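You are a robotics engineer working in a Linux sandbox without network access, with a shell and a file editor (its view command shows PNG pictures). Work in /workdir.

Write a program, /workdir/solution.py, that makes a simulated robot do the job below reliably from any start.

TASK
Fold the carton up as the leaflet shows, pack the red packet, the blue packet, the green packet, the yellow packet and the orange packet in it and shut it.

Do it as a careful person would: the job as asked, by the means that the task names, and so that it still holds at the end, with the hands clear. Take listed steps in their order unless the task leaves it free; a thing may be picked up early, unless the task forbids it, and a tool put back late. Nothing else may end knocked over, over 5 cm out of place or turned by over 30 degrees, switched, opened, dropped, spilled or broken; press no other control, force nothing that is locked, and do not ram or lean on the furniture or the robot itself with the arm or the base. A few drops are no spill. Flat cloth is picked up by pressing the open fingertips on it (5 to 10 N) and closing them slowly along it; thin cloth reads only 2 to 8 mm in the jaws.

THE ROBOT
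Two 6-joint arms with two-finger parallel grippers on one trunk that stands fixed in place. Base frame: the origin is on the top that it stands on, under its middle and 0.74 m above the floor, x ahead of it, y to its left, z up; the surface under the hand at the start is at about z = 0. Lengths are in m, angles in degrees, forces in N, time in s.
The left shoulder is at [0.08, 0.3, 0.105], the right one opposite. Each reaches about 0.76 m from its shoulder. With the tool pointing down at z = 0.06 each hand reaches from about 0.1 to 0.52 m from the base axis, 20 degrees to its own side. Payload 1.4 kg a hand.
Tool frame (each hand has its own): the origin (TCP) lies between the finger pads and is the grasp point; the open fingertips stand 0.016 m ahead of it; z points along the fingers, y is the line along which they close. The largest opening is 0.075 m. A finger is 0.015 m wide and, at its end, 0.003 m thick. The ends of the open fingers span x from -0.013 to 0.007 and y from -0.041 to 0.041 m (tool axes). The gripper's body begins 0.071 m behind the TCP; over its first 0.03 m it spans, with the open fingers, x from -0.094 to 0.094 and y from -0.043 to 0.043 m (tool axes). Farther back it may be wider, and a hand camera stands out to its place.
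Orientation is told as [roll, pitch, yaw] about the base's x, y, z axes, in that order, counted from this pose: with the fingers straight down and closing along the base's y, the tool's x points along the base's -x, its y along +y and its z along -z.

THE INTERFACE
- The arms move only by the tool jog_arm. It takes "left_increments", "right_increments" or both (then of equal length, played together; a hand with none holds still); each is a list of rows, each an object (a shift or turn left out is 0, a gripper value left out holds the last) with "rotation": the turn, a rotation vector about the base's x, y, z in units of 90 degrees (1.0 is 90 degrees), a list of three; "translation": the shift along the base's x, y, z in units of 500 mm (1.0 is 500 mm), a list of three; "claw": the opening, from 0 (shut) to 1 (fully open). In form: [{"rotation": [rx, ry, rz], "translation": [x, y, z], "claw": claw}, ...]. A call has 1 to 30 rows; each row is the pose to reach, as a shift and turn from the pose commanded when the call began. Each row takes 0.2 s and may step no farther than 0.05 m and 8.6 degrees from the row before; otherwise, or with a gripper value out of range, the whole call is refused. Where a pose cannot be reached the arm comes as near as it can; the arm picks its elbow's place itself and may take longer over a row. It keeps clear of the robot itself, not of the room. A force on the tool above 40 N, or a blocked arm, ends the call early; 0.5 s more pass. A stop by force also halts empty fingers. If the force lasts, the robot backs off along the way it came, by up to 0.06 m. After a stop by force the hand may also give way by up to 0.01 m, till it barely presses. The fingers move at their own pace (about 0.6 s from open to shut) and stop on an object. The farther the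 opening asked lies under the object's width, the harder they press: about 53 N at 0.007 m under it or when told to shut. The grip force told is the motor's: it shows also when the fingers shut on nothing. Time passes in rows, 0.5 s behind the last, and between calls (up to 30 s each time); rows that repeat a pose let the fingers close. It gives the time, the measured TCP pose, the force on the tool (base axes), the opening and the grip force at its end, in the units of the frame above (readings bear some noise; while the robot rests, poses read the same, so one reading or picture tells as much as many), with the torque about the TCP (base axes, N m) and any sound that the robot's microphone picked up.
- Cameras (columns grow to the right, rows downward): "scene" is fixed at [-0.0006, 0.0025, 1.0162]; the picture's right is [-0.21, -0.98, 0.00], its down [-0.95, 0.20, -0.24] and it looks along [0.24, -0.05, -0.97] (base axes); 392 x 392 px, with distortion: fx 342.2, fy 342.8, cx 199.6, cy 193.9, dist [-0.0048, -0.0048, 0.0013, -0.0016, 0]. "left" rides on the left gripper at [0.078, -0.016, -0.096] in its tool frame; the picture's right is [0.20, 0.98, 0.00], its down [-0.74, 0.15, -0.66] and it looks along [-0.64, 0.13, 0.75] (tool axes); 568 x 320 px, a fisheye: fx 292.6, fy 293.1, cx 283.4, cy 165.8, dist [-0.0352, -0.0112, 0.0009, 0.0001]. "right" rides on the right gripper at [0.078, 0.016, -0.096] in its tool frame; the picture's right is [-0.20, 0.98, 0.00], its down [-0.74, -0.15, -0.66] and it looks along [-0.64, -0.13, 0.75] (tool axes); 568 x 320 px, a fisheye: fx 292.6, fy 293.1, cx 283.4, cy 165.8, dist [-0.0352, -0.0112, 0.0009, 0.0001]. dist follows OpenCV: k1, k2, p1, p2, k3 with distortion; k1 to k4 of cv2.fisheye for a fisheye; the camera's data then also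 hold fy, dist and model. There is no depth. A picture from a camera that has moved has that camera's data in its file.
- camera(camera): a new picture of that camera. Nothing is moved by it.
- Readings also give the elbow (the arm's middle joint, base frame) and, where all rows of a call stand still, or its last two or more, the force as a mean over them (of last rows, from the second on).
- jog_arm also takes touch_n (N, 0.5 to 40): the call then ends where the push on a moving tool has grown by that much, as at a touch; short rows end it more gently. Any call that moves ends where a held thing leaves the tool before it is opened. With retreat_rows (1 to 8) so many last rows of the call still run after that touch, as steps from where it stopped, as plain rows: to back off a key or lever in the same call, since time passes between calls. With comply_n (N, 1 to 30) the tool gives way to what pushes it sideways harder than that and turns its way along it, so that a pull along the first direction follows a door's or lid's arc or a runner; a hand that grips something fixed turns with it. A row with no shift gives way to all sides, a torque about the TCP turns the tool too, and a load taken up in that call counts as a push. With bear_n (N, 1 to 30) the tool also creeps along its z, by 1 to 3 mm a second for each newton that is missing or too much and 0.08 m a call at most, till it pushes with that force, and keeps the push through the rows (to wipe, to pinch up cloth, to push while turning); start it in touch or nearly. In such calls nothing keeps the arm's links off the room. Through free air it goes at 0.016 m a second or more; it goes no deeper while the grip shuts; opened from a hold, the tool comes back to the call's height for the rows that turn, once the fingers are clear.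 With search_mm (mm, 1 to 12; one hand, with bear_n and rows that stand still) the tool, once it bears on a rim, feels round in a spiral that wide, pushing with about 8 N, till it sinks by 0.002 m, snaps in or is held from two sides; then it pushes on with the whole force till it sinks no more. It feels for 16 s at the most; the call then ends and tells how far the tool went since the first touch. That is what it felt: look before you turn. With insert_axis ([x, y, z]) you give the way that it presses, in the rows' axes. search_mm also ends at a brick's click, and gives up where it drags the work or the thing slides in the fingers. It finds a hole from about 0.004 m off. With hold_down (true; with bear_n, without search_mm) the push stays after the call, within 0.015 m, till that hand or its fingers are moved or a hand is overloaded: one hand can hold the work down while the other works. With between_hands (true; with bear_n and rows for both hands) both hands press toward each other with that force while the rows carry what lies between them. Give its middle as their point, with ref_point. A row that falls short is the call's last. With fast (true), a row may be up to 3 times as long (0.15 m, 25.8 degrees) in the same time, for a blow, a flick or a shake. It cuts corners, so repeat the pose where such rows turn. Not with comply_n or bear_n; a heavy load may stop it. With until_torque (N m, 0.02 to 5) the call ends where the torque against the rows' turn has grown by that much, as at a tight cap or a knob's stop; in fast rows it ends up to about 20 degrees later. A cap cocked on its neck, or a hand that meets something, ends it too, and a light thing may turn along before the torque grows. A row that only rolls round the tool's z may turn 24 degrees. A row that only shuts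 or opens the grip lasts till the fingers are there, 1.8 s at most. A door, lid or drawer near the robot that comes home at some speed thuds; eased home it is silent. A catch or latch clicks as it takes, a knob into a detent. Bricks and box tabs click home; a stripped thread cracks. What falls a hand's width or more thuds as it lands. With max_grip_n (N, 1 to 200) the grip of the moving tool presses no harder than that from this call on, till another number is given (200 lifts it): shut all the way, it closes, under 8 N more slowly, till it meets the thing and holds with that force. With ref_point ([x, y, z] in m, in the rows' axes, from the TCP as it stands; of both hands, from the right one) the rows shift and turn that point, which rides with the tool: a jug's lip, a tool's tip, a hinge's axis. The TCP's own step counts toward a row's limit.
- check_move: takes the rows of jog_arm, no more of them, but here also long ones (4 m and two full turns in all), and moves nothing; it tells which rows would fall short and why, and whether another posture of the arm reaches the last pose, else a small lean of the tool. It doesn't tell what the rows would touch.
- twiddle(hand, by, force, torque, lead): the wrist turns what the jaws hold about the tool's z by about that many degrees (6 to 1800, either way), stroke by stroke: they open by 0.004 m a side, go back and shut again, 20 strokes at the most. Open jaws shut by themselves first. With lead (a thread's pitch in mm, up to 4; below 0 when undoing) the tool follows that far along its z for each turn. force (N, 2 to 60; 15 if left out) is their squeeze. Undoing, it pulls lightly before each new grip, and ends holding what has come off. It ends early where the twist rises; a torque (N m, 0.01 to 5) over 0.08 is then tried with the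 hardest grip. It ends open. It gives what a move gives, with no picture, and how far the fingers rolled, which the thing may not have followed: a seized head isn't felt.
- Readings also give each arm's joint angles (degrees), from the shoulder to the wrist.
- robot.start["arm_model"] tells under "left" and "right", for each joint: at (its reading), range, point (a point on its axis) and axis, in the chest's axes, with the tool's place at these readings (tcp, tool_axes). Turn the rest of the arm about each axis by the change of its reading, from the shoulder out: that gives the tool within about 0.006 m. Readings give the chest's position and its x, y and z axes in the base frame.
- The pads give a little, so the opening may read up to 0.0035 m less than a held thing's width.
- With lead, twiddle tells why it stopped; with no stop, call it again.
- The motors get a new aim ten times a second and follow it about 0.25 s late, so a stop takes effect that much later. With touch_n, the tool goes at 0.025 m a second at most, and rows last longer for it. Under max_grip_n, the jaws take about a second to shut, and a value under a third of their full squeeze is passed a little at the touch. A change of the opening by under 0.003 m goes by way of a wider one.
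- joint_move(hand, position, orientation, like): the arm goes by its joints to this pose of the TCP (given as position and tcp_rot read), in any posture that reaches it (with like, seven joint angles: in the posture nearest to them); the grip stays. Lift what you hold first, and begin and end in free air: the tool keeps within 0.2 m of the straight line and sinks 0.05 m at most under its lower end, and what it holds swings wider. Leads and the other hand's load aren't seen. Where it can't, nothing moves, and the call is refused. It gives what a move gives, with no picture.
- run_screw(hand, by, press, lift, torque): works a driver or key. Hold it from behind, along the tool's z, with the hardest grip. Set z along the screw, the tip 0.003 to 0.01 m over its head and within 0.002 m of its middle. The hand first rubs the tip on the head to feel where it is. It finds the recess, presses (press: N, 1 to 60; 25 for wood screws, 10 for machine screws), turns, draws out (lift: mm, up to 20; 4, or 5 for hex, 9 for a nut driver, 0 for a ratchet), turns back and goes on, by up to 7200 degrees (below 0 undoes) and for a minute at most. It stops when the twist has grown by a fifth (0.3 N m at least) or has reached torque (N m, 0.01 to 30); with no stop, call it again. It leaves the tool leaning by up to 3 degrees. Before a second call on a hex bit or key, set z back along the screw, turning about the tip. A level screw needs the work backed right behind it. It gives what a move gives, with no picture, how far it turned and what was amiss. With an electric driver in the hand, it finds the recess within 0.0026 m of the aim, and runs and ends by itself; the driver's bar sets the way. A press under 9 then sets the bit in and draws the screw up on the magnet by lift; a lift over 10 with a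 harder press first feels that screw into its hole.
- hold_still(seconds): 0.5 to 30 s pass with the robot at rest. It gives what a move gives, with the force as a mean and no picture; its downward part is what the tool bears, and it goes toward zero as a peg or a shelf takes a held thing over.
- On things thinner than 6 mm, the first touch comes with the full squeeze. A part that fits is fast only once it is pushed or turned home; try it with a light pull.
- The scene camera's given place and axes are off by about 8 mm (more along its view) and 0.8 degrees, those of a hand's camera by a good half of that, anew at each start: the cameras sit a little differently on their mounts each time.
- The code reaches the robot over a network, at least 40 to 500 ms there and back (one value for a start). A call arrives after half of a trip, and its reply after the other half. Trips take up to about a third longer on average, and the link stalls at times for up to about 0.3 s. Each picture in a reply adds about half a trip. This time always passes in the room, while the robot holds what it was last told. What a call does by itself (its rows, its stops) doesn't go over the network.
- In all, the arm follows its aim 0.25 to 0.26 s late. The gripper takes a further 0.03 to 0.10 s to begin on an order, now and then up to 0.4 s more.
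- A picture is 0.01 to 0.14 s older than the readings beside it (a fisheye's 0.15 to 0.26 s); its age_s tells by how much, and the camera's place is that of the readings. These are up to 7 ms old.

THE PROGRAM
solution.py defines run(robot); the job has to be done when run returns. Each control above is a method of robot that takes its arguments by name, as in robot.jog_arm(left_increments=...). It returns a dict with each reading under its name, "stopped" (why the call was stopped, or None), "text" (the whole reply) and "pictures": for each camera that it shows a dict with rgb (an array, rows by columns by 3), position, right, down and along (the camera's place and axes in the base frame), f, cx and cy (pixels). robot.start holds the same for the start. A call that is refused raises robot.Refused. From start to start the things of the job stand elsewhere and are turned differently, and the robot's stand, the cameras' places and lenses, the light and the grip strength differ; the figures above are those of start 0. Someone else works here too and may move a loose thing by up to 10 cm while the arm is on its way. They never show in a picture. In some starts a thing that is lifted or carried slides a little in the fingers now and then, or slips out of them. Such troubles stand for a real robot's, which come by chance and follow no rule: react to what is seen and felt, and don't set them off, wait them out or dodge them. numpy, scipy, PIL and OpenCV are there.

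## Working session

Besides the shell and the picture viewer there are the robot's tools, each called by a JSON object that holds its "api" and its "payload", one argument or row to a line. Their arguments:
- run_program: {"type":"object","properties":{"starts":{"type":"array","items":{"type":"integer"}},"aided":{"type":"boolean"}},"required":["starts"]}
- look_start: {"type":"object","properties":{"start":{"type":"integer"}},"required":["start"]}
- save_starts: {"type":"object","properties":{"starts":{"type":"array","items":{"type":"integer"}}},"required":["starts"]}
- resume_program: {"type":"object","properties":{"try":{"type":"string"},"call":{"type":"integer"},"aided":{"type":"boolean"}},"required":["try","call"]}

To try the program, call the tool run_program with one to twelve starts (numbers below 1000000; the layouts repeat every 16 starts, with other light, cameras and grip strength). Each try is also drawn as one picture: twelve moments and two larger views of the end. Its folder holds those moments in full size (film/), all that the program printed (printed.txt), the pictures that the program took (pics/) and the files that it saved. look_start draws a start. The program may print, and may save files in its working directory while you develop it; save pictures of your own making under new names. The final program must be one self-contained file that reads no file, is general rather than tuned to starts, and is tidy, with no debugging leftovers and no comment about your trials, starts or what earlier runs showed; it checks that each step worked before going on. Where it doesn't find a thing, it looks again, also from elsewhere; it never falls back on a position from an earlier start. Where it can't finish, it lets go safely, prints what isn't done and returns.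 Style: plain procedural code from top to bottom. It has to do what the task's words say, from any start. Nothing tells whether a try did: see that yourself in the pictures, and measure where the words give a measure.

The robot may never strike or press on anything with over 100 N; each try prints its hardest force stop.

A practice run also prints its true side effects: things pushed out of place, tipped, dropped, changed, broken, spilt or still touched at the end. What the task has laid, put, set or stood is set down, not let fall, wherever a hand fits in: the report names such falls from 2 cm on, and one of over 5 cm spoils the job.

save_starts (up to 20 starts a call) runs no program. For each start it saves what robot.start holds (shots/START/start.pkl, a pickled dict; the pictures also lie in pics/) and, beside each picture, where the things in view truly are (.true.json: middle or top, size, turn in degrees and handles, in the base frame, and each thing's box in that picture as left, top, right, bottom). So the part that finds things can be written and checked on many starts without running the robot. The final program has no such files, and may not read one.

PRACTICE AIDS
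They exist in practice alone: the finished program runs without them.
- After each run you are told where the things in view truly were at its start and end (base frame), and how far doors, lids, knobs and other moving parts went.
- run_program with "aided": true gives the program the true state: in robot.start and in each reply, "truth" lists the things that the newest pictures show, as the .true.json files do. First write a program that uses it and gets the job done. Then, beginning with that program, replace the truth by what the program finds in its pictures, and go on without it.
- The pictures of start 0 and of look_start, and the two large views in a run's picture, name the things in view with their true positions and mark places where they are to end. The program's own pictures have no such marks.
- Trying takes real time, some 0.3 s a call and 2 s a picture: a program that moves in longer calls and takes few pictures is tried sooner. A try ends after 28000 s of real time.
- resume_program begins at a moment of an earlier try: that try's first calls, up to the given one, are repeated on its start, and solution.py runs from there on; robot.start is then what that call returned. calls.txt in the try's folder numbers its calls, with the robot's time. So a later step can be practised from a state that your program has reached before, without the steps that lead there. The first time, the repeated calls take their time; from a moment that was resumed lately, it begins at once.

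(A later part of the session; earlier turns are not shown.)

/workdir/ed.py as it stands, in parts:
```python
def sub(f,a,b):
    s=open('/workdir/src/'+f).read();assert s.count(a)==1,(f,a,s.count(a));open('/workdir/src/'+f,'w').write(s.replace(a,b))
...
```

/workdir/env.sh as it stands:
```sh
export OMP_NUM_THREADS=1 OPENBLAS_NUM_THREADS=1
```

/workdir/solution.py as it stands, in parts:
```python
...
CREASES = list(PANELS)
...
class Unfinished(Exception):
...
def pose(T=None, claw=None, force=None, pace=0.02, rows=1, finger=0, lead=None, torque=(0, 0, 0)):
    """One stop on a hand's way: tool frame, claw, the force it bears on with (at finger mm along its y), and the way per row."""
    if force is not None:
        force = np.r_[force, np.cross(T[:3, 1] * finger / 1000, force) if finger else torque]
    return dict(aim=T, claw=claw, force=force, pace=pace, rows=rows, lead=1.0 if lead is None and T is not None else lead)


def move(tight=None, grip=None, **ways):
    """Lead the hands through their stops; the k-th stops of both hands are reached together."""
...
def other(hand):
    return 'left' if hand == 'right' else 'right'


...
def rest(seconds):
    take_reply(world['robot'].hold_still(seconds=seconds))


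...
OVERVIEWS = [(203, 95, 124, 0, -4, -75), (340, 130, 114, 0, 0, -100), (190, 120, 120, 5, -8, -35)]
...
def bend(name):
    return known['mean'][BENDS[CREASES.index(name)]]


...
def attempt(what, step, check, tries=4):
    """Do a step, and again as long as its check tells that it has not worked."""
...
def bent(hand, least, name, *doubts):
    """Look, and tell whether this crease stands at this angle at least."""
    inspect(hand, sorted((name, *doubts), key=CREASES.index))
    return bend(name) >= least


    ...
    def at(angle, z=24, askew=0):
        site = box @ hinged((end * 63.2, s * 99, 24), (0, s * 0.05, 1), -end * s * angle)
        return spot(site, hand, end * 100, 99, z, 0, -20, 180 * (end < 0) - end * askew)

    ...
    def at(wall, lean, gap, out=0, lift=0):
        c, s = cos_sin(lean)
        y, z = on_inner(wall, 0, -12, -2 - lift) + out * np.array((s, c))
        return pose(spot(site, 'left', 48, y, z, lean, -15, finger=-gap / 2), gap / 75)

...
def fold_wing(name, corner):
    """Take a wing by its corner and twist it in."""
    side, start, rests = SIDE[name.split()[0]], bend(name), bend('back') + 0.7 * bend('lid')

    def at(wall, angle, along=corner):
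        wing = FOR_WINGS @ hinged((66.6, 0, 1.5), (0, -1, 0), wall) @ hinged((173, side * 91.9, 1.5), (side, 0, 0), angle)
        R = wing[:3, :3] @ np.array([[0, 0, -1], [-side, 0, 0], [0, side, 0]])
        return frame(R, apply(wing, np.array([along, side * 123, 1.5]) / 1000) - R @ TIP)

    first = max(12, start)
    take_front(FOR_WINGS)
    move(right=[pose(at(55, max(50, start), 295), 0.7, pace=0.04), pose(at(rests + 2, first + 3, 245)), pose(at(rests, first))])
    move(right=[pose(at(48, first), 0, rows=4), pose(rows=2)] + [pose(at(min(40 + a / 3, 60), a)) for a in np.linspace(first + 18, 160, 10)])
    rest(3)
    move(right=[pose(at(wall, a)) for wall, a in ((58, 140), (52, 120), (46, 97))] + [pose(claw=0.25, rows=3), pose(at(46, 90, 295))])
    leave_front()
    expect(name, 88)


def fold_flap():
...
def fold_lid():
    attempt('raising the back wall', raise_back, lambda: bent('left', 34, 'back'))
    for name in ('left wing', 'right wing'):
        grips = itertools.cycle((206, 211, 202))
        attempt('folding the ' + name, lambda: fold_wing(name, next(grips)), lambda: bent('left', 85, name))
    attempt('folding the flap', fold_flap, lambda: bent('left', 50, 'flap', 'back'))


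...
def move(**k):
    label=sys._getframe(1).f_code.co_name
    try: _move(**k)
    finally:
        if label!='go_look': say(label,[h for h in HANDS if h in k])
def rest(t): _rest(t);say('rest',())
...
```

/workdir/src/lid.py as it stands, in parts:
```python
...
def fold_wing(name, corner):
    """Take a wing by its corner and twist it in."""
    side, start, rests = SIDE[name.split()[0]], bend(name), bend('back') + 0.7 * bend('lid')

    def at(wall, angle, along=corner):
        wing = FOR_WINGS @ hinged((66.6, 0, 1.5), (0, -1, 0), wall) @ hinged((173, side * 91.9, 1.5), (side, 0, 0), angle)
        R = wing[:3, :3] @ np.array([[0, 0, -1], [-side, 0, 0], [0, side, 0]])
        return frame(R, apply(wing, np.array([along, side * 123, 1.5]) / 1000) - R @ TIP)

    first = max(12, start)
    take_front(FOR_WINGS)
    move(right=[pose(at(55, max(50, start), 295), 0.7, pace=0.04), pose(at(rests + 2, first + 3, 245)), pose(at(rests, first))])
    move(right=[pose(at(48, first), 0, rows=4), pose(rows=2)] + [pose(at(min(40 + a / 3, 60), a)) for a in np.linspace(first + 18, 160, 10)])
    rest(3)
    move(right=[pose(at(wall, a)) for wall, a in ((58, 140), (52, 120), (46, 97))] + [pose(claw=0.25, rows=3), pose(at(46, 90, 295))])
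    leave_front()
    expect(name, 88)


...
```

```bash
cd /workdir && cat src/e29.py; cat mk.sh; cat final.sh; tail -20 runs/064_start34/printed.txt | cut -c1-400; sed -n 190,206p runs/064_start34/calls.txt | cut -c1-300
```

```text
def main():
    for name in ('left wing', 'right wing', 'right wing', 'left wing'):
        fold_wing(name, 206 if bend(name) < 40 else 211); bent('left', 85, name)
    fold_flap(); bent('left', 50, 'flap', 'back')
    fold_flap(); bent('left', 50, 'flap', 'back')
cd /workdir; cat src/kin.py src/cam.py src/see.py src/mot.py src/look.py src/fold.py src/front.py src/lid.py src/find.py src/pack.py src/shut.py src/main.py src/dev1.py src/$1.py > solution.py
[ -n "$2" ] && python3 -c "
import pickle,base64;S=pickle.load(open('runs/$2/states.pkl','rb'));print('RESUME=',($3,base64.b64encode(S[min($3,max(S))])))" >> solution.py
true
cd /workdir; cat src/head.py src/kin.py src/cam.py src/see.py src/mot.py src/look.py src/fold.py src/front.py src/lid.py src/find.py src/pack.py src/shut.py src/main.py > solution.py
190 515.3 s camera
191 515.5 s camera
192 523.2 s jog_arm
193 526.3 s jog_arm
194 527.1 s joint_move
195 528.0 s joint_move
196 528.8 s jog_arm
197 529.6 s joint_move
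198 530.5 s joint_move
199 531.4 s jog_arm
200 532.2 s joint_move
201 533.0 s joint_move
202 533.9 s jog_arm
203 534.8 s joint_move
204 535.8 s joint_move
205 536.9 s hold_still
```

```bash
cd /workdir && cat src/look.py src/fold.py
```

```text
# ---------------------------------------------------------------- looking at the carton
# Fingertip x, y, z, lean, pitch and yaw of a hand whose camera sees the middle of the table.
OVERVIEWS = [(203, 95, 124, 0, -4, -75), (340, 130, 114, 0, 0, -100), (190, 120, 120, 5, -8, -35)]
FAR_VIEWS = [(200, 140, 155, -3, -17, -60), (310, 120, 135, 0, -22, -110), (230, 105, 130, 0, -22, -85)]
CLOSE_VIEWS = [(320, 100, 75, 25, -5, -45), (250, 50, 70, 55, -5, 0), (170, 70, 75, 25, -22, -8), (187, 96, 65, -8, -10, -13)]


def carton():
    return box_frame(known['mean'])


def bend(name):
    return known['mean'][BENDS[CREASES.index(name)]]


def expect(name, angle, spread=6.0):
    suppose([BENDS[CREASES.index(name)]], angle, spread)
    known['creep'][CREASES.index(name)] = min(2, 0.6 * spread)


def expect_at(box, spread=8.0):
    suppose(PLACE, (*box[:2, 3] * 1000, heading(box)), (spread, spread, spread / 2))


def take_view(hand):
    picture = world['robot'].camera(camera=hand)['pictures'][hand]
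    return prepare(hand, picture, *({name: arms[name][key] for name in HANDS} for key in ('read', 'width')))


def share_found(fit, names=tuple(PANELS)):
    chosen = np.isin(fit['names'], names)
    return fit['hits'][chosen].sum() / (fit['worth'][chosen].sum() + 1)


def best_fit(views, index, choices, spreads):
    """The best of the fits that start from each of these beliefs."""
    fits = []
    for choice in choices:
        before = {key: value.copy() for key, value in known.items()}
        suppose(index, choice, spreads)
        fits.append(fit_carton(views))
        known.update(before)
    return max(fits, key=lambda fit: fit['score'])


def look(hands, doubts=(), shapes=None, touched=True):
    """Bring the beliefs in line with new pictures, and tell whether they fit.

    All angles are tried for the creases in doubt; shapes gives sets of angles to try for a chain of creases.
    """
    views = [take_view(hand) for hand in hands]
    loose = np.r_[PLACE, BENDS, ARM[hands[0]][12:15]]
    drift = np.r_[5, 5, 2, known['creep']] * (1 if touched else 0.05)
    known['spread'][loose, loose] += np.r_[drift, [0.4] * 3] ** 2
    fit = fit_carton(views)
    if shapes:
        index = BENDS[[CREASES.index(name) for name in shapes]]
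        fit = best_fit(views, index, zip(*shapes.values()), 8)
        suppose(index, fit['mean'][index], 5)
    if share_found(fit) < 0.42:
        around = [(x, y, 0) for x in range(-90, 91, 45) for y in range(-90, 91, 45)]
        fit = best_fit(views, PLACE, known['mean'][PLACE] + around, (18, 18, 9))
        if share_found(fit) < 0.36:
            return False
        suppose(PLACE, fit['mean'][PLACE], (4, 4, 2))
        fit = fit_carton(views)
    for name in doubts:
        index = BENDS[CREASES.index(name)]
        angle = likeliest_angle(views, fit['mean'], index, -40 if 'ear' in name else 0)
        if abs(angle - fit['mean'][index]) > 4:
            rival = best_fit(views, [index], [angle], 4)
            if rival['score'] > fit['score'] + 1:
                fit = rival
                suppose([index], fit['mean'][index], 4)
    believe(fit)
    return True


def go_look(hand, place, claw=0, site=ROOM):
    """Bring a hand's camera to a place and park the other hand. Tells whether they got there."""
    try:
        move(**{hand: pose(spot(site, hand, *place), claw, pace=0.04), other(hand): parked(other(hand))})
    except Trouble as trouble:
        print('Going to look:', trouble)
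        let_go()
        return False
    return True


def inspect(hand, doubts=(), shapes=None):
    views = [(viewer, place) for viewer in (hand, other(hand)) for place in OVERVIEWS]
    for viewer, place in 2 * (views if carton()[1, 0] > -0.7 else [('left', place) for place in FAR_VIEWS]):
        if go_look(viewer, place) and look([viewer, other(viewer)], doubts, shapes):
            return
    raise Unfinished('the carton is not to be seen')


def find_carton():
    """Find the flat blank, and learn from it and from the fingers how the cameras and the joints truly lie."""
    found = False
    for hand in HANDS:
        for place in OVERVIEWS:
            go_look(hand, place, 1)
            view = take_view(hand)
            believe(fit_mount(view))
            fit = fit_carton([view]) if found else None
            if not found or share_found(fit) < 0.5:
                fit = best_fit([view], PLACE, blank_places(view), (15, 15, 4))
            if share_found(fit) > 0.5:
                believe(fit)
                found = True
    if not found:
        raise Unfinished('the blank is not to be seen')


def calibrate():
    for hand in HANDS:
        for place in CLOSE_VIEWS:
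            go_look(hand, place)
            look([hand], touched=False)


def attempt(what, step, check, tries=4):
    """Do a step, and again as long as its check tells that it has not worked."""
    for _ in range(tries):
        try:
            step()
        except Trouble as trouble:
            print(f'{what}: {trouble}')
            let_go()
        if check():
            return
    raise Unfinished(what + ' did not work')


def bent(hand, least, name, *doubts):
    """Look, and tell whether this crease stands at this angle at least."""
    inspect(hand, sorted((name, *doubts), key=CREASES.index))
    return bend(name) >= least


# ---------------------------------------------------------------- the side walls and the ears
def between(A, B, share):
    R = turn(share * turn_vector(B[:3, :3] @ A[:3, :3].T)) @ A[:3, :3]
    return frame(R, A[:3, 3] * (1 - share) + B[:3, 3] * share)


def lies_at(goal, far, turned):
    return all(np.less(apart(carton(), goal), (far, turned)))


def slide_blank(goal):
    """Slide the blank by its flat lid, under a fingertip of each hand."""
    box, ways = carton(), {}
    for hand in HANDS:
        at = lambda site, z: spot(site, hand, 138, 76, z, 27, -5)
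        way = apply(at(goal, 3), TIP) - apply(at(box, 3), TIP)
        force = 4.5 * way / (np.linalg.norm(way) + 0.004) + (0, 0, -5)
        ways[hand] = [pose(at(box, 75), 0, pace=0.04), pose(at(box, 16)), pose(at(box, 4), force=(0, 0, -5), rows=4),
                      pose(force=force), *(pose(at(between(box, goal, k), 4), force=force, pace=0.01) for k in (0.35, 0.7, 1.08)),
                      pose(rows=2), pose(at(goal, 8), rows=2), pose(at(goal, 70))]
    move(**ways)
    expect_at(goal, 14)


def place_blank(far=0.025, aside=0.027):
    """Bring the blank square between the arms, on the side of the table where its lid had room."""
    side = world.setdefault('free side', apply(carton(), (0.12, 0, 0))[1])
    goal = placed(0.178, np.clip(side, -aside, aside), 0)
    lies_well = lambda: lies_at(goal, far, 6) and abs(carton()[1, 3]) < aside + 0.014

    def check():
        inspect('left')
        return lies_well()

    if not lies_well():
        attempt('placing the blank', lambda: slide_blank(goal), check, 6)


def hold_down(site, hand, x=0, y=36, lean=32, press=16):
    at = lambda z: spot(site, hand, x, y, z, lean)
    return [pose(at(70), 0, pace=0.04), pose(at(16)), pose(at(5), rows=4), pose(force=(0, 0, -press), rows=3, lead=0)]


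def lift_side(hand, goal, press, lift, height):
    """Press a finger square against the side wall's edge and carry it up, so that it stays a little open."""
    box, start = carton(), bend(hand + ' side')

    def arc(angle, press, lift=0, out=0, rows=3):
        c, s = cos_sin(angle)
        T = spot(box, hand, 0, 96.5 + (45 + out) * c, 0.5 + (45 + out) * s, 5 - 0.3 * angle, 0, finger=37.5)
        return pose(T, 1, toward(box, hand, 0, -press * c, lift - 0.7 * press * s), rows=rows)

    def backing(press):
        return pose(force=toward(box, hand, 0, 0.4 * press, -20))

    beside = arc(0, 0, out=8)['aim']
    holder = backing(0) if arms[other(hand)]['force'].any() else hold_down(box, other(hand), 0, 42, 38, 20)
    move(**{other(hand): holder, hand: [above(beside, 0.06, 1), above(beside, 0.014), arc(0, 0, -6, 6, 4), pose()]})
    move(**{other(hand): backing(press), hand: [arc(0, press, -6, rows=5), pose(),
                                               *(arc(angle, press, min(lift, angle / 5)) for angle in range(0, goal, 4))]})
    for angle in range(goal, goal + 20, 3):
        if astray(hand) > 0.045:
            raise Trouble('the finger slid off the edge')
        if tip(hand)[2] < height:
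            move(**{hand: arc(angle, press, lift, rows=2)})
    rest(2)
    expect(hand + ' side', max(start, 0.8 * (goal - 17)))
    move(**{other(hand): backing(0), hand: [arc(0.8 * goal, press / 2), arc(0.6 * goal, 0), arc(0.6 * goal, 0, out=14)]})


def fold_side(hand, goal=148):
    """Get under the lifted side wall and push it well past upright, since it springs back."""
    box, start = carton(), bend(hand + ' side')
    at = lambda y, z: spot(box, hand, 0, y, z, 38, -6, finger=37.5)

    def place(angle, off=1.5):
        c, s = cos_sin(angle)
        y, z = (96.5 + 45 * c + off * s, 1.5 + 45 * s - off * c) - 8 * np.array(cos_sin(max(angle, 52)))
        return y, max(z, 5.5)

    def arc(angle):
        c, s = cos_sin(angle)
        push = np.interp(angle - start, (0, 15, 70), (1, 3.5, 5.5)) + np.interp(angle, (goal - 20, goal), (0, 5))
        return pose(at(*place(angle)), force=toward(box, hand, 0, -push * s, push * min(c, 0.6)), finger=37.5 * SIDE[hand], rows=2)

    y, z = place(start, 6)
    if not arms[other(hand)]['force'].any():
        move(**{other(hand): hold_down(box, other(hand)), hand: pose(at(y + 20, 70), 1, pace=0.04)})
    move(**{hand: [pose(at(y + 18, z + 10), 1, rows=3), pose(at(y + 14, z), rows=3), pose(at(y, z), rows=3)]})
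    move(**{hand: [arc(angle) for angle in np.arange(start + 4, 100, 10)]})
    expect(hand + ' side', max(start, 45), 15)
    if astray(hand) > 0.02:
        raise Trouble('the finger stuck under the wall')
    move(**{hand: [arc(angle) for angle in np.linspace(106, goal, 5)]})
    rest(4)
    move(**{hand: [pose(at(69, 32), rows=3), pose(at(88, 65), rows=3)],
            other(hand): [pose(), pose(), *raised(other(hand))]})
    for name, angle in (('side', 85), ('front ear', -12), ('back ear', -12)):
        expect(f'{hand} {name}', angle, 8)


def raise_side(hand):
    name = hand + ' side'

    def step():
        place_blank()
        if bend(name) < 4:
            lift_side(hand, 24, 19, 2.5, 0.0155)
        if bend(name) < 13:
            lift_side(hand, 42, 12, 3, 0.027)
        fold_side(hand)

    attempt(f'raising the {name} wall', step, lambda: bent(hand, 80, name, hand + ' front ear', hand + ' back ear'), 6)


def fold_ear(hand, name):
    """Take an ear loosely between the fingers and twist it round its corner while the other hand holds the base down."""
    place_blank(aside=0.015 if name == 'right front ear' else 0.027)
    box, s, end, start = carton(), SIDE[hand], 1 if 'back' in name else -1, max(bend(name), 0.6 * bend(name))

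    def at(angle, z=24, askew=0):
        site = box @ hinged((end * 63.2, s * 99, 24), (0, s * 0.05, 1), -end * s * angle)
        return spot(site, hand, end * 100, 99, z, 0, -20, 180 * (end < 0) - end * askew)

    askew = max(0, 20 - start)
    move(**{other(hand): hold_down(box, other(hand), 0, 42, 30, 14),
            hand: [pose(at(start, 70, askew), 0.6, pace=0.04), pose(), pose(), pose(at(start, askew=askew))]})
    move(**{hand: [pose(at(start + askew), 0.06, rows=4)] + [pose(at(angle)) for angle in np.linspace(start + askew, 155, 10)[1:]]})
    rest(3)
    move(**{hand: [pose(at(angle)) for angle in (135, 115, 95)] + [pose(claw=0.25, rows=2), pose(at(95, 70))],
            other(hand): [pose()] * 3 + raised(other(hand))})
    expect(name, 88)


def fold_ears():
    for hand in HANDS:
        for name in (hand + ' back ear', hand + ' front ear'):
            attempt('folding the ' + name, lambda: fold_ear(hand, name), lambda: bent(hand, 78, name))
```

```bash
cd /workdir && cat src/front.py src/find.py src/pack.py src/shut.py src/main.py
```

```text
# ---------------------------------------------------------------- the front wall
CROSSWISE = placed(0.23, -0.01, -90)
LOCKED = {'front': 89.4, 'top': 80, 'inner': 99, 'left side': 89, 'right side': 89, 'left front ear': 90, 'right front ear': 90}
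UNLOCKED = {'front': (25, 25, 25, 50, 50, 50, 50, 70), 'top': (2, 20, 42, 20, 55, 55, 65, 70), 'inner': (0, 10, 2, 10, 15, 45, 70, 85)}


def facing(box):
    """The carton's frame as the hands work on it from its front (left hand) and its back (right hand)."""
    return box @ frame(rz(np.pi / 2))


def nose_down(box, degrees):
    return box @ hinged((-66.5, 0, 1.5), (0, -1, 0), degrees)


def profile(*links):
    """y and z, seen from the side, of the end of links (length, angle) that start at a crease of the base."""
    return (66.5, 1.5) + sum(length * np.array(cos_sin(angle)) for length, angle in links)


def front_is_flat():
    return bend('front') < 17 and bend('top') + bend('inner') < 18


def swing_box():
    """Take the left wall and slide the box round, its lid in the air; tipping it on the way bends the front wall up."""
    box, midway = carton(), placed(0.225, -0.032, -44)
    at = lambda site, z=22: spot(site, 'left', 0, 99, z, 1, -8)
    slide = lambda A, B: [pose(at(nose_down(between(A, B, k), 13))) for k in np.linspace(0, 1, 5)]
    move(left=[pose(at(box, 70), 0.5, pace=0.04), pose(at(box)), pose(claw=0, rows=3), pose(rows=2)], right=parked('right'))
    if front_is_flat():
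        move(left=slide(box, midway) + [pose(at(nose_down(midway, a)), force=(0, 0, -a / 12)) for a in (25, 40, 55)])
        rest(3)
        move(left=[pose(at(nose_down(midway, a))) for a in (40, 25)])
        expect('front', 24)
        box = midway
    goal = CROSSWISE @ placed(0, 0, -2)
    move(left=slide(box, goal) + [pose(at(goal), rows=3), pose(), pose(claw=0.4, rows=3), pose(), pose(at(goal, 70))])
    expect_at(CROSSWISE)
    for name in ('base', 'back', 'lid'):
        expect(name, 1.5, 3)


def turn_crosswise():
    lies_well = lambda: lies_at(CROSSWISE, 0.03, 10) and not front_is_flat()

    def check():
        inspect('left', ['front'])
        return lies_well()

    if not lies_well():
        attempt('turning the carton', swing_box, check)


def on_inner(wall, over, along, off=0):
    """y and z of a point on the inner wall, which stands at the angle over to the front wall; off counts outward."""
    return profile((45, wall), (6.8, wall + min(over, 90)), (along, wall + over), (off, wall + over - 90))


def crease_top():
    """Take the inner wall between the fingers and bend it round one fingertip at the front wall's upper crease."""
    turn_crosswise()
    site, start = facing(carton()), bend('front')

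    def at(wall, lean, gap, out=0, lift=0):
        c, s = cos_sin(lean)
        y, z = on_inner(wall, 0, -12, -2 - lift) + out * np.array((s, c))
        return pose(spot(site, 'left', 48, y, z, lean, -15, finger=-gap / 2), gap / 75)

    entry = lambda along: pose(spot(site, 'left', 48, *on_inner(start, 0, along, -4), 52, -15), 0.45)
    move(right=hold_down(site, 'right', -15, 48, 42, 20),
         left=[above(entry(62)['aim'], 0.08, 0.45), entry(62), entry(10), at(28, 48, 26, lift=4)])
    move(left=[at(30, 30, 24), at(22, 5, 24), at(14, -15, 24), at(8, -28, 22)])
    rest(3)
    move(left=[at(16, -5, 24), at(22, 10, 30), at(22, 10, 30, 62)], right=[pose(), pose(), *raised('right')])
    for name, angle in (('front', 26), ('top', 35), ('inner', 2)):
        expect(name, angle)


def roll_front():
    """Push the front wall up and the inner wall over the ears, till a finger stands on each side of the two."""
    site, wall, over = facing(carton()), bend('front'), bend('top') + bend('inner')

    def behind(wall, over, along=31, off=3):
        y, z = on_inner(wall, over, along, off)
        total = wall + over
        gap = np.interp(total, (125, 170), (0, 1)) * max(0, np.interp(total, (208, 240), (96, 78)) - y)
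        T = spot(site, 'left', 48, y, z, np.interp(total, (80, 130, 210), (40, 30, 3)), finger=-gap / 2)
        return pose(T, gap / 75, (0, 0, -np.interp(total, (110, 150, 190, 250), (0, 2, 7, 4))), rows=2)

    def astride(wall, off=2, along=32, lean=50, gap=55, down=0):
        T = spot(site, 'left', 48, *profile((along, wall), (off, 0)), lean, finger=gap / 2)
        return pose(T, gap / 75, (0, 0, -down), rows=2)

    if wall < 42 or wall + over < 100:
        stages = [(22, 55), (35, 62), (50, 64), (64, 66), (76, 70), (84, 80), (86, 95), (87, 108), (87, 120), (87, 135), (88, 150)]
        way = [behind(wall, over, 60, 20), behind(wall, over, off=10), *(behind(*stage) for stage in stages if sum(stage) > wall + over)]
    else:
        way = [astride(wall, 55, 40), astride(wall, 6), astride(75), astride(90), astride(90, 2, 33, 30, 45, 2),
               astride(90, 3, 30, 15, 42, 6), astride(90, 6, 22, 3, 37, 5)]
    move(right=hold_down(site, 'right', -15, 48, 42, 24), left=[above(way[0]['aim'], 0.1, way[0]['claw']), *way[:2]])
    move(left=way[2:])
    rest(1)


def latch_front():
    """Squeeze the inner wall against the front wall, then rock the grip inward, which drives the tabs down into the base."""
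    box, clicks = carton(), world['clicks']

    def at(y, z, lean, gap, down=2, twist=0, rows=3):
        return pose(spot(facing(box), 'left', 48, y, z, lean), gap / 75, (0, 0, -down), rows=rows, torque=twist * box[:3, 1])

    move(left=at(58, 20, 0, 28), right=raised('right') + [parked('right')])
    move(left=[at(60, 18, -10, 22, 2, 0.2), at(62, 19, -10, 15, 2, 0.4)])
    for gap in (6, 5, 4, 5):
        move(left=[at(63, 22, -3, 12), at(64, 24, 3, 11), at(64, 24, 3, gap, 2, -0.2)])
        move(left=[at(64, 23, 0, gap, 10, 0.3, 2), at(65, 22, -12, gap + 2.5, 16, 0.8, 5)])
        if world['clicks'] > clicks:
            world['latched'] = True
            for name, angle in LOCKED.items():
                expect(name, angle, 0.5)
            break
    move(left=[at(63, 20, -4, 18, 0), at(66, 20, 0, 75, 0, rows=5), at(66, 80, 0, 75, 0)])
    expect_at(box, 10)


def close_front():
    def step():
        if bend('top') + bend('inner') < 18:
            crease_top()
            inspect('left', ['front', 'top'])
        turn_crosswise()
        roll_front()
        latch_front()

    def check():
        inspect('left', shapes=None if world['latched'] else UNLOCKED)
        return world['latched']

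    attempt('locking the front wall', step, check, 6)


# ---------------------------------------------------------------- seeing the packets
SIZES = {'red': (82, 27, 20), 'blue': (78, 26, 18), 'green': (86, 28, 20), 'yellow': (70, 24, 18), 'orange': (74, 24, 17)}
# Hue, its spread and the least saturation.
COLOURS = {'red': (0, 13, 0.58), 'blue': (215, 25, 0.3), 'green': (125, 45, 0.3), 'yellow': (48, 11, 0.7), 'orange': (25, 9, 0.76)}
CORNERS = np.array(list(np.ndindex(2, 2, 2))) - 0.5


def packet_frame(state):
    return frame(Rotation.from_euler('xyz', state[3:6], degrees=True).as_matrix(), state[:3] / 1000)


def outline_model(name):
    def model(view, guess):
        eye, corners = eye_frame(view, known['mean']), CORNERS * SIZES[name]
        pixels = project(view, apply(inverse(eye) @ packet_frame(guess), corners / 1000))
        rim = corners[cv2.convexHull(pixels.astype(np.float32), returnPoints=False)[:, 0]]
        lines = np.vstack([pieces(a, b, 3) for a, b in zip(rim, np.roll(rim, -1, 0))])
        return np.full(len(lines), name), lambda state: apply(inverse(eye) @ packet_frame(state), lines * (1 + state[6] / np.array(SIZES[name])))

    return model


def packet_in(view, name):
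    """The frame of the packet, if a patch of its colour together with the pale label has its outline."""
    hue, saturation, value = cv2.split(cv2.cvtColor(cv2.GaussianBlur(view['rgb'] / np.float32(255), (0, 0), 0.7), cv2.COLOR_RGB2HSV))
    middle, spread, least = COLOURS[name]
    coloured = (np.abs((hue - middle + 180) % 360 - 180) < spread) & (saturation > least) & (value > 0.07)
    closed = lambda mask: cv2.morphologyEx(mask.astype(np.uint8), cv2.MORPH_CLOSE, np.ones((5, 5), np.uint8))
    shape = dict(view, shades=np.float32(0.3) * np.dstack([closed(coloured | (saturation < 0.3))] * 2))
    points, pixels = ground(view, 0.018, 0.002)
    count, patches, sizes, _ = cv2.connectedComponentsWithStats(closed(sample(coloured * view['free'], pixels) > 0.5))
    best, found = 0, None
    for k in range(1, count):
        if 100 < sizes[k, cv2.CC_STAT_AREA] < 2000:
            (x, y), (long, wide), yaw = cv2.minAreaRect(np.float32(points[patches == k][:, :2] * 1000))
            ray = eye_frame(view, known['mean'])[:3, 3] * 1000 - (x, y, 18)
            root = np.diag([6.0, 6, 0, 1.5, 1.5, 8, 1.5])
            root[:3, 2] = 10 * ray / ray[2]
            for roll in (0, 90):
                fit = fit_lines([shape], outline_model(name), np.array([x, y, 18, roll, 0, yaw + 90 * (wide > long), 0]), root, 1)
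                if fit['score'] - roll / 15 > best:
                    best, found = fit['score'] - roll / 15, fit
    return found


# ---------------------------------------------------------------- packing
BOARD_VIEWS = [(215, 250, 120, 0, -4, -20), (198, 380, 120, 0, -4, 30), (125, 455, 115, 0, -4, 70)]
# Where each packet is set down, with room for the fingers, and where it is then pushed to; in mm along the box's y.
ROW = {'red': (59, 59), 'blue': (13, 32), 'green': (-15, 5), 'yellow': (-40, -21), 'orange': (-62, -62)}


def turn_box(goal):
    """Take the left wall and slide the open box round."""
    box = carton()
    at = lambda site, z=30: spot(site, 'left', 0, 97, z, 0, -8)
    move(left=[pose(at(box, 75), 0.45, pace=0.04), pose(at(box)), pose(claw=0, rows=3), pose(rows=2)], right=parked('right'))
    move(left=[pose(at(between(box, goal, k)), pace=0.01) for k in np.linspace(0, 1, 7)]
         + [pose(rows=2), pose(claw=0.3, rows=3), pose(), pose(at(goal, 75))])
    expect_at(goal)


def bring_box(goal):
    def check():
        inspect('left')
        return lies_at(goal, 0.025, 8)

    if not lies_at(goal, 0.025, 8):
        attempt('turning the box', lambda: turn_box(goal), check)


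def sees(hand, name):
    fit = packet_in(take_view(hand), name)
    if fit:
        world['packets'][name] = packet_frame(fit['mean'])
    return bool(fit)


def corners(name):
    return apply(world['packets'][name], CORNERS * SIZES[name] / 1000)


def under_packet(hand, name):
    """The frame on the table under a packet, turned the way that suits this hand's wrist."""
    T = world['packets'][name]
    sites = [placed(*T[:2, 3], heading(T) + flip) for flip in (0, 180)]
    return min(sites, key=lambda site: abs(joints_for(hand, spot(site, hand, 0, 0, 75, 0, 0))[5]))


def hovers_over(name):
    """Bring the nearer hand above the place where the packet was last seen, and tell whether it shows between the fingers."""
    world['packer'] = hand = 'left' if world['packets'][name][1, 3] > 0 else 'right'
    for _ in range(4):
        site = under_packet(hand, name)
        if not (go_look(hand, (-10, 0, 75, 0, 0), 1, site) and sees(hand, name)):
            break
        if np.linalg.norm((world['packets'][name] - site)[:2, 3]) < 0.02:
            return True
    return False


def find_packet(name):
    if name in world['packets'] and hovers_over(name):
        return
    for claw in (1, 0):
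        for places in (BOARD_VIEWS, OVERVIEWS):
            for hand in HANDS:
                if any(go_look(hand, place, claw) and sees(hand, name) and hovers_over(name) for place in places):
                    return
    raise Unfinished(f'the {name} packet is not to be seen')


def holds(hand):
    return arms[hand]['claw'] == 0 and 0.013 < arms[hand]['width'] < 0.032


def carry(hand, way, tight=None):
    move(tight=tight, **{hand: way})
    if not holds(hand):
        raise Trouble('it is not in the fingers')
    if astray(hand) > 0.02:
        raise Trouble('something is in the way')


def feel_top(hand, at, guess):
    """The height in mm at which the shut fingers come to bear on the packet."""
    move(**{hand: [pose(at(guess + 35), 0, rows=3), pose(at(guess + 7), pace=0.01)]})
    for z in np.arange(guess + 1, 2, -6):
        before = tip(hand)[2]
        move(**{hand: pose(at(z))})
        if before - tip(hand)[2] < 0.003:
            return tip(hand)[2] * 1000
    raise Trouble('it is not under the fingers')


def put_in(name):
    """Take a packet from above and set it down on the floor of the box."""
    hand = world['packer']
    site = under_packet(hand, name)
    upright = frame(p=(0, 0, -0.075)) @ inverse(site) @ spot(site, hand, 0, 0, 75, 0, 0)
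    outside = lambda z: site @ frame(p=(0, 0, z / 1000)) @ upright
    inside = lambda z, y=ROW[name][0]: carton() @ frame(p=(0.005, y / 1000, z / 1000)) @ upright
    low = feel_top(hand, outside, corners(name)[:, 2].max() * 1000) - 10
    move(tight=0.002, **{hand: [pose(outside(low + 28)), pose(claw=0.6, rows=3), pose(), pose(outside(low), pace=0.01)]})
    move(grip=25, **{hand: [pose(claw=0), pose(rows=5)]})
    underhang = sum(SIZES[name][1:]) - arms[hand]['width'] * 1000 - 12
    try:
        carry(hand, pose(outside(72), pace=0.012))
        carry(hand, [pose(inside(72, np.clip((inverse(carton()) @ site)[1, 3] * 1000, -140, 140))), pose(inside(72))])
        if not look([hand, other(hand)]):
            raise Trouble('the box is not under the hand')
        carry(hand, [pose(inside(72)), pose(inside(underhang + 28), pace=0.01)], 0.002)
        carry(hand, [pose(inside(underhang + 1), pace=0.006), pose()])
    except Trouble:
        if holds(hand):
            move(**{hand: [*raised(hand, 0.072), pose(outside(72)), pose(outside(low), pace=0.01)]})
        raise
    move(grip=200, **{hand: [pose(claw=(arms[hand]['width'] + 0.009) / OPENING), pose(rows=3)]})
    move(**{hand: [pose(inside(32), pace=0.006), pose(inside(75))]})
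    world['packets'][name] = carton() @ placed(0, ROW[name][0] / 1000, 0)
    world['set down'] = name


def corners_in_box(name):
    return apply(inverse(carton()), corners(name)) * 1000


def is_in(name):
    """Look, and tell whether the packet lies in its place, clear of where the lid, its flap and its wings will come."""
    find_packet(name)
    points = corners_in_box(name)
    return (np.abs(points - (5, 0, 0)) < (62, 88, 40)).all() and np.abs(points[:, 1] - ROW[name][0]).max() < 30


def push_up(name, beyond):
    """Push a packet along the floor of the box against the one before it, to make room for the next."""
    hand = world['packer']
    at = lambda y, z: spot(carton(), hand, 5, SIDE[hand] * y, z, -SIDE[hand] * 16, 0)
    start, end = corners_in_box(name)[:, 1].min() - 10, ROW[name][1] - SIZES[name][1] / 2 - 3 + beyond
    move(**{hand: [pose(at(start, 60), 0, rows=4), pose(at(start, 11), pace=0.01), pose(at(end, 11), pace=0.004), pose()]})
    move(**{hand: [pose(at(end - 10, 14), rows=2), pose(at(end - 10, 70))]})
    world['packets'][name] = carton() @ placed(0, ROW[name][1] / 1000, 0)


def is_pushed_up(name):
    find_packet(name)
    return corners_in_box(name)[:, 1].min() > ROW[name][1] - SIZES[name][1] / 2 - 11


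def pack_packet(name):
    def step():
        if not lies_at(goal, 0.025, 8):
            bring_box(goal)
            find_packet(name)
        put_in(name)

    goal = placed(0.195, np.clip(world['free side'], -0.02, 0.02), 0)
    bring_box(goal)
    find_packet(name)
    attempt(f'packing the {name} packet', step, lambda: is_in(name) and world.get('set down') == name, 8)
    if ROW[name][1] > ROW[name][0]:
        beyond = itertools.count(1, 4)
        attempt(f'pushing up the {name} packet', lambda: push_up(name, next(beyond)), lambda: is_pushed_up(name))


# ---------------------------------------------------------------- shutting
LID_SHAPES = {'back': (88, 87, 85, 70, 50, 45, 25), 'lid': (93, 80, 62, 50, 42, 15, 0), 'flap': (85, 90, 62, 62, 62, 62, 62)}


def insist(hand, tolerance=0.003, most=9):
    """Bear on harder or softer till the loaded hand stands at its aim."""
    for _ in range(3):
        miss = apply(arms[hand]['aim'], TIP) - tip(hand)
        if np.linalg.norm(miss) < tolerance:
            return
        J = jacobian(hand, arms[hand]['read'])[:3]
        force = arms[hand]['force'][:3] + np.linalg.solve(J / STIFFNESS @ J.T + 0.0003 * np.eye(3), miss)
        move(**{hand: pose(force=force * min(1, most / np.linalg.norm(force)))})


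def behind_lid(wall, angle, along, lean, gap=0, inward=0, down=0):
    """The right hand's upper finger on the outside of the lid; with the hand open, the lower one backs the box."""
    site = facing(carton())
    T = spot(site, 'right', 0, *on_lid(wall, angle, along, 3), lean, np.interp(wall, (30, 90), (8, -4)), finger=-gap / 2 - 1)
    return pose(T, gap / 75, toward(site, 'right', 0, -inward, -down))


def before_lid(y, z, lean=45, inward=0, down=0, **more):
    site = facing(carton())
    return pose(spot(site, 'left', 0, y, z, lean, -8), 0, toward(site, 'left', 0, -inward, -down), **more)


def on_flap(lid, flap, off=3, **more):
    y, z = profile((45, 90), (123, 90 + lid), (21, 90 + lid + flap), (off, lid + flap))
    return before_lid(-y, z, **more)


def bring_lid_over():
    """Hold the front wall down, get under the lid and lead it over till the flap hangs above the front wall."""
    box, below = carton(), min(bend('back') + 0.7 * bend('lid'), 45) - 9
    move(left=[before_lid(70, 80, 55), before_lid(64, 58, 55), before_lid(64, 50, 55), before_lid(64, 50, 55, 1, 7, lead=0, rows=2)],
         right=[behind_lid(38, 0, 200, 30), behind_lid(below + 6, 0, 165, 50), behind_lid(below, 0, 145, 60)])
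    move(right=[behind_lid(below, 0, 98, 60), behind_lid(45, 0, 98, 62), behind_lid(65, 0, 80, 60),
                behind_lid(85, 0, 60, 55, 0, 1), behind_lid(90, 15, 58, 50, 20, 2)])
    move(right=[behind_lid(90, 35, 59, 45, 45, 2, 1), behind_lid(90, 50, 60, 42, 70, 2, 1), behind_lid(90, 63, 60, 42, 75, 3, 2.5)])
    if astray('right') > 0.014:
        raise Trouble('the lid is caught on something')
    move(left=[before_lid(70, 55, 55), before_lid(100, 65), before_lid(100, 85)],
         right=pose(force=toward(facing(box), 'right', 0, -2, -3), lead=0))
    expect('back', 89, 2)
    expect('lid', 61, 4)
    if not look(HANDS, ['flap']) or not lies_at(box, 0.02, 10):
        raise Trouble('the box has not stayed between the hands')


def shut_lid():
    """Bend the flap in behind the front wall while the lid comes down, and press the lid home."""
    bring_box(FOR_LID)
    bring_lid_over()
    site, flap = facing(carton()), bend('flap') - 3
    move(left=[on_flap(63, flap - 5, 20), on_flap(63, flap)])
    move(left=[on_flap(63, 75, inward=1, down=1), on_flap(63, 95, inward=3)])
    move(left=on_flap(65, 120, 0, inward=4, lean=50), right=pose(force=toward(site, 'right', 0, -5, -4)))
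    insist('left')
    move(left=on_flap(72, 118, 0, inward=4, down=1, lean=50), right=behind_lid(90, 72, 61, 39, 75, 4, 3))
    move(left=on_flap(78, 112, 0, inward=4, down=1), right=behind_lid(90, 80, 62, 35, 75, 4, 3))
    move(left=before_lid(90, 60), right=behind_lid(90, 82, 62, 35, 75, 0, 3))
    move(right=[behind_lid(90, 85, 63, 33, 75, 0, 4), behind_lid(90, 91, 64, 30, 75, 0, 7)])
    rest(3)
    move(left=before_lid(120, 90), right=[behind_lid(90, 85, 55, 30, 75), pose(spot(site, 'right', 0, 130, 120, 30, -8))])


def is_shut():
    inspect('left', shapes=LID_SHAPES)
    return bend('back') > 78 and bend('back') + bend('lid') > 171


# ---------------------------------------------------------------- the job
def get_ready():
    find_carton()
    place_blank(0.012)
    calibrate()


def shut_box():
    attempt('shutting the lid', shut_lid, is_shut)


def run(robot):
    steps = [('finding the blank', get_ready),
             *((f'raising the {hand} side wall', raise_side, hand) for hand in HANDS),
             ('folding the ears', fold_ears),
             ('locking the front wall', close_front),
             ('folding the back wall, the wings and the flap', fold_lid),
             *((f'packing the {name} packet', pack_packet, name) for name in SIZES),
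             ('shutting the lid', shut_box)]
    begin(robot)
    for k, (_, step, *arguments) in enumerate(steps):
        try:
            step(*arguments)
        except (Trouble, Unfinished) as reason:
            print(f'Stopped: {reason}. Not done:', ', '.join(what for what, *_ in steps[k:]))
            let_go()
            break
    else:
        print('The carton is folded, packed and shut.')
    go_look('left', PARKED, 1)
```

```bash
cd /workdir && . ./env.sh && python3 - <<'E'
from ed import *
sub('look', """def inspect(hand, doubts=(), shapes=None):
    views = [(viewer, place) for viewer in (hand, other(hand)) for place in OVERVIEWS]""",
"""def inspect(hand, doubts=(), shapes=None, first=0):
    views = [(viewer, place) for viewer in (hand, other(hand)) for place in OVERVIEWS[first:] + OVERVIEWS[:first]]""")
sub('look', """def bent(hand, least, name, *doubts):""", """def bent(hand, least, name, *doubts, first=0):""")
sub('look', """    inspect(hand, sorted((name, *doubts), key=CREASES.index))""", """    inspect(hand, sorted((name, *doubts), key=CREASES.index), first=first)""")
sub('lid', "first = max(12, start)", "first = np.clip(start, 12, 62)")
sub('lid', "at(55, max(50, start), 295)", "at(55, max(50, first), 295)")
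sub('lid', """    for name in ('left wing', 'right wing'):
        grips = itertools.cycle((206, 211, 202))
        attempt('folding the ' + name, lambda: fold_wing(name, next(grips)), lambda: bent('left', 85, name))""",
"""    for name, edge_on in (('left wing', 1), ('right wing', 0)):
        grips, bars = itertools.cycle((206, 211, 202)), itertools.count(85, -3)
        attempt('folding the ' + name, lambda: fold_wing(name, next(grips)), lambda: bent('left', next(bars), name, first=edge_on))""")
E
cat > src/e29.py <<'E'

def main():
    for name in ('left wing', 'right wing', 'right wing', 'left wing'):
        fold_wing(name, 206 if bend(name) < 40 else 211); bent('left', 85, name, first=int(name == 'left wing'))
    fold_flap(); bent('left', 50, 'flap', 'back')
    fold_flap(); bent('left', 50, 'flap', 'back')
E
cat ed.py; sh mk.sh e29 063_start34 168; python3 -m py_compile solution.py
```

```text
def sub(f,a,b):
    s=open('/workdir/src/'+f).read();assert s.count(a)==1,(f,a,s.count(a));open('/workdir/src/'+f,'w').write(s.replace(a,b))
def fun(f,text):
    """replace (or append) the top-level functions given in text"""
    import re
    s=open('/workdir/src/'+f).read()
    for part in re.split(r'\n\n\n(?=def )',text.strip('\n')):
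        name=re.match(r'def (\w+)',part)[1]
        m=re.search(r'^def %s\(.*?(?=\n\n\n|\n*\Z)'%name,s,re.S|re.M)
        s=s[:m.start()]+part+s[m.end():] if m else s.rstrip('\n')+'\n\n\n'+part+'\n'
    open('/workdir/src/'+f,'w').write(s)Traceback (most recent call last):
  File "<stdin>", line 2, in <module>
  File "/workdir/ed.py", line 2, in sub
    s=open('/workdir/src/'+f).read();assert s.count(a)==1,(f,a,s.count(a));open('/workdir/src/'+f,'w').write(s.replace(a,b))
      ~~~~^^^^^^^^^^^^^^^^^^^
FileNotFoundError: [Errno 2] No such file or directory: '/workdir/src/look'
```

{"api": "resume_program", "payload": {
  "try": "063_start34",
  "call": 168,
  "aided": true
}}

```text
start 34: the program crashed; ended at 478 s after 11 calls; force stops 0; side effects: none; picture: runs/065_start34/film.png
truly, at the start (base frame, m): carton middle [0.186, -0.055, 0.002], turned -77.0 degrees; red packet middle [0.377, 0.264, 0.019], turned -55.0 degrees; blue packet middle [0.298, 0.282, 0.018], turned -55.0 degrees; green packet middle [0.287, 0.201, 0.019], turned -55.0 degrees; yellow packet middle [0.268, -0.389, 0.018], turned 110.0 degrees; orange packet middle [0.33, -0.324, 0.018], turned 110.0 degrees; left order board middle [0.315, 0.257, 0.005], turned -145.0 degrees; right order board middle [0.299, -0.357, 0.005], turned 20.0 degrees; carton right lid wing middle [0.382, -0.122, 0.002], turned to 0.0 degrees (shut 90.0, open 0.0); carton right back ear middle [0.299, -0.152, 0.002], turned to 0.0 degrees (shut 90.0, open 0.0); carton left lid wing middle [0.334, 0.09, 0.002], turned to 0.0 degrees (shut 90.0, open 0.0); carton right side middle [0.212, -0.171, 0.002], turned to 0.0 degrees (shut 90.0, open 0.0); carton leaflet middle [0.577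, -0.096, 0.133], turned -92.0 degrees; carton left back ear middle [0.246, 0.08, 0.002], turned to 0.0 degrees (shut 90.0, open 0.0); orange t-shirt middle [0.411, 0.579, 0.035], its own corners (two of the hem, then the upper outer ends) [[0.383, 0.545, 0.006], [0.394, 0.603, 0.005], [0.379, 0.665, 0.005], [0.448, 0.531, 0.005]], the middle of its top edge [0.427, 0.635, 0.026], 20% lying open; carton lid middle [0.355, -0.017, 0.002], turned to -0.0 degrees (shut 90.0, open 0.0)
truly, at the end (base frame, m): carton middle [0.251, 0.025, 0.002], turned 166.0 degrees; red packet middle [0.377, 0.264, 0.019], turned -55.0 degrees; carton inside top [0.251, 0.023, 0.003], turned 166.0 degrees; blue packet middle [0.298, 0.282, 0.018], turned -55.0 degrees; green packet middle [0.287, 0.201, 0.019], turned -55.0 degrees; orange packet middle [0.33, -0.324, 0.018], turned 110.0 degrees; carton left front ear middle [0.333, 0.069, 0.025], turned to 89.6 degrees (shut 90.0, open 0.0); carton wall top middle [0.267, 0.086, 0.047], turned to 77.7 degrees (shut 90.0, open 0.0); carton inner wall middle [0.266, 0.082, 0.026], turned to 101.2 degrees (shut 90.0, open 0.0); carton front wall middle [0.268, 0.089, 0.024], turned to 89.5 degrees (shut 90.0, open 0.0); carton left side middle [0.345, 0.001, 0.024], turned to 88.6 degrees (shut 90.0, open 0.0); carton lid flap middle [0.2, -0.177, 0.123], turned to -1.4 degrees (shut 90.0, open 0.0); carton left lid wing middle [0.307, -0.133, 0.086], turned to 86.9 degrees (shut 90.0, open 0.0); carton left back ear middle [0.305, -0.055, 0.025], turned to 88.3 degrees (shut 90.0, open 0.0); carton lid middle [0.215, -0.118, 0.071], turned to -0.1 degrees (shut 90.0, open 0.0); carton back wall middle [0.231, -0.057, 0.016], turned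 to 40.9 degrees (shut 90.0, open 0.0)
truly, parts that move: carton right lid wing turns from 90 (shut) to 0 (open) degrees: 0 at the start, 0 to 0.1 on the way, 0.1 at the end; carton right back ear turns from 90 (shut) to 0 (open) degrees: 0 at the start, 0 to 0 on the way, 0 at the end; carton left lid wing turns from 90 (shut) to 0 (open) degrees: 0 at the start, 0 to 151.6 on the way, 86.9 at the end; carton right side turns from 90 (shut) to 0 (open) degrees: 0 at the start, 0 to 88.8 on the way, 88.7 at the end; carton left back ear turns from 90 (shut) to 0 (open) degrees: 0 at the start, 0 to 88.3 on the way, 88.3 at the end; carton lid turns from 90 (shut) to 0 (open) degrees: -0 at the start, -0.1 to 7 on the way, -0.1 at the end; carton lid flap turns from 90 (shut) to 0 (open) degrees: 1.2 at the start, -13.2 to 1.2 on the way, -1.4 at the end; carton wall top turns from 90 (shut) to 0 (open) degrees: 78.7 at the start, 77.7 to 78.7 on the way, 77.7 at the end
Traceback (most recent call last):
  File "solution.py", line 1599, in run
    try: main()
         ~~~~^^
  File "solution.py", line 1605, in main
    fold_wing(name, 206 if bend(name) < 40 else 211); bent('left', 85, name, first=int(name == 'left wing'))
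                                                      ~~~~^^^^^^^^^^^^^^^^^^^^^^^^^^^^^^^^^^^^^^^^^^^^^^^^^^
TypeError: bent() got an unexpected keyword argument 'first'
```

```bash
cd /workdir && . ./env.sh && python3 - <<'E'
from ed import *
sub('look.py', """def inspect(hand, doubts=(), shapes=None):
    views = [(viewer, place) for viewer in (hand, other(hand)) for place in OVERVIEWS]""",
"""def inspect(hand, doubts=(), shapes=None, first=0):
    views = [(viewer, place) for viewer in (hand, other(hand)) for place in OVERVIEWS[first:] + OVERVIEWS[:first]]""")
sub('look.py', """def bent(hand, least, name, *doubts):""", """def bent(hand, least, name, *doubts, first=0):""")
sub('look.py', """    inspect(hand, sorted((name, *doubts), key=CREASES.index))""", """    inspect(hand, sorted((name, *doubts), key=CREASES.index), first=first)""")
sub('lid.py', "first = max(12, start)", "first = np.clip(start, 12, 62)")
sub('lid.py', "at(55, max(50, start), 295)", "at(55, max(50, first), 295)")
sub('lid.py', """    rest(3)
    move(right=[pose(at(wall, a)) for wall""", """    rest(6)
    move(right=[pose(at(wall, a)) for wall""")
sub('lid.py', """    for name in ('left wing', 'right wing'):
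        grips = itertools.cycle((206, 211, 202))
        attempt('folding the ' + name, lambda: fold_wing(name, next(grips)), lambda: bent('left', 85, name))""",
"""    for name, edge_on in (('left wing', 1), ('right wing', 0)):
        grips, bars = itertools.cycle((206, 211, 202)), itertools.count(85, -3)
        attempt('folding the ' + name, lambda: fold_wing(name, next(grips)), lambda: bent('left', next(bars), name, first=edge_on))""")
E
sh mk.sh e29 063_start34 168; python3 -m py_compile solution.py && grep -c "first=" solution.py
```

```text
5
```

{"api": "resume_program", "payload": {
  "try": "063_start34",
  "call": 168,
  "aided": true
}}

```text
start 34: the program ran to its end; ended at 661 s after 60 calls; force stops 0; side effects: none; picture: runs/066_start34/film.png
truly, at the start (base frame, m): carton middle [0.186, -0.055, 0.002], turned -77.0 degrees; red packet middle [0.377, 0.264, 0.019], turned -55.0 degrees; blue packet middle [0.298, 0.282, 0.018], turned -55.0 degrees; green packet middle [0.287, 0.201, 0.019], turned -55.0 degrees; yellow packet middle [0.268, -0.389, 0.018], turned 110.0 degrees; orange packet middle [0.33, -0.324, 0.018], turned 110.0 degrees; left order board middle [0.315, 0.257, 0.005], turned -145.0 degrees; right order board middle [0.299, -0.357, 0.005], turned 20.0 degrees; carton right lid wing middle [0.382, -0.122, 0.002], turned to 0.0 degrees (shut 90.0, open 0.0); carton right back ear middle [0.299, -0.152, 0.002], turned to 0.0 degrees (shut 90.0, open 0.0); carton left lid wing middle [0.334, 0.09, 0.002], turned to 0.0 degrees (shut 90.0, open 0.0); carton right side middle [0.212, -0.171, 0.002], turned to 0.0 degrees (shut 90.0, open 0.0); carton leaflet middle [0.577, -0.096, 0.133],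 turned -92.0 degrees; carton left back ear middle [0.246, 0.08, 0.002], turned to 0.0 degrees (shut 90.0, open 0.0); orange t-shirt middle [0.411, 0.579, 0.035], its own corners (two of the hem, then the upper outer ends) [[0.383, 0.545, 0.006], [0.394, 0.603, 0.005], [0.379, 0.665, 0.005], [0.448, 0.531, 0.005]], the middle of its top edge [0.427, 0.635, 0.026], 20% lying open; carton lid middle [0.355, -0.017, 0.002], turned to -0.0 degrees (shut 90.0, open 0.0)
truly, at the end (base frame, m): carton middle [0.261, 0.018, 0.002], turned -174.0 degrees; red packet middle [0.377, 0.264, 0.019], turned -55.0 degrees; carton inside top [0.262, 0.016, 0.003], turned -174.0 degrees; blue packet middle [0.298, 0.282, 0.018], turned -55.0 degrees; green packet middle [0.287, 0.201, 0.019], turned -55.0 degrees; yellow packet middle [0.268, -0.389, 0.018], turned 110.0 degrees; orange packet middle [0.33, -0.324, 0.018], turned 110.0 degrees; carton lid flap middle [0.285, -0.209, 0.08], turned to 51.0 degrees (shut 90.0, open 0.0); carton wall top middle [0.255, 0.081, 0.047], turned to 76.6 degrees (shut 90.0, open 0.0); carton front wall middle [0.255, 0.084, 0.024], turned to 89.5 degrees (shut 90.0, open 0.0); carton inner wall middle [0.255, 0.077, 0.026], turned to 102.3 degrees (shut 90.0, open 0.0); right order board middle [0.299, -0.357, 0.005], turned 20.0 degrees; carton right lid wing middle [0.182, -0.153, 0.057], turned to 75.8 degrees (shut 90.0, open 0.0); carton lid middle [0.278, -0.147, 0.041], turned to -2.0 degrees (shut 90.0, open 0.0); carton right side middle [0.165, 0.008, 0.024], turned to 88.6 degrees (shut 90.0, open 0.0); carton left lid wing middle [0.371, -0.134, 0.057], turned to 83.6 degrees (shut 90.0, open 0.0)
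truly, parts that move: carton right lid wing turns from 90 (shut) to 0 (open) degrees: 0 at the start, 0 to 155.8 on the way, 75.8 at the end; carton right back ear turns from 90 (shut) to 0 (open) degrees: 0 at the start, 0 to 87 on the way, 86.8 at the end; carton left lid wing turns from 90 (shut) to 0 (open) degrees: 0 at the start, 0 to 153.2 on the way, 83.6 at the end; carton right side turns from 90 (shut) to 0 (open) degrees: 0 at the start, 0 to 88.8 on the way, 88.6 at the end; carton left back ear turns from 90 (shut) to 0 (open) degrees: 0 at the start, 0 to 88.3 on the way, 87.8 at the end; carton lid turns from 90 (shut) to 0 (open) degrees: -0 at the start, -2.5 to 7.4 on the way, -2 at the end; carton lid flap turns from 90 (shut) to 0 (open) degrees: 1.2 at the start, -15.2 to 108.6 on the way, 51 at the end; carton wall top turns from 90 (shut) to 0 (open) degrees: 78.7 at the start, 76.6 to 78.7 on the way, 76.6 at the end
```

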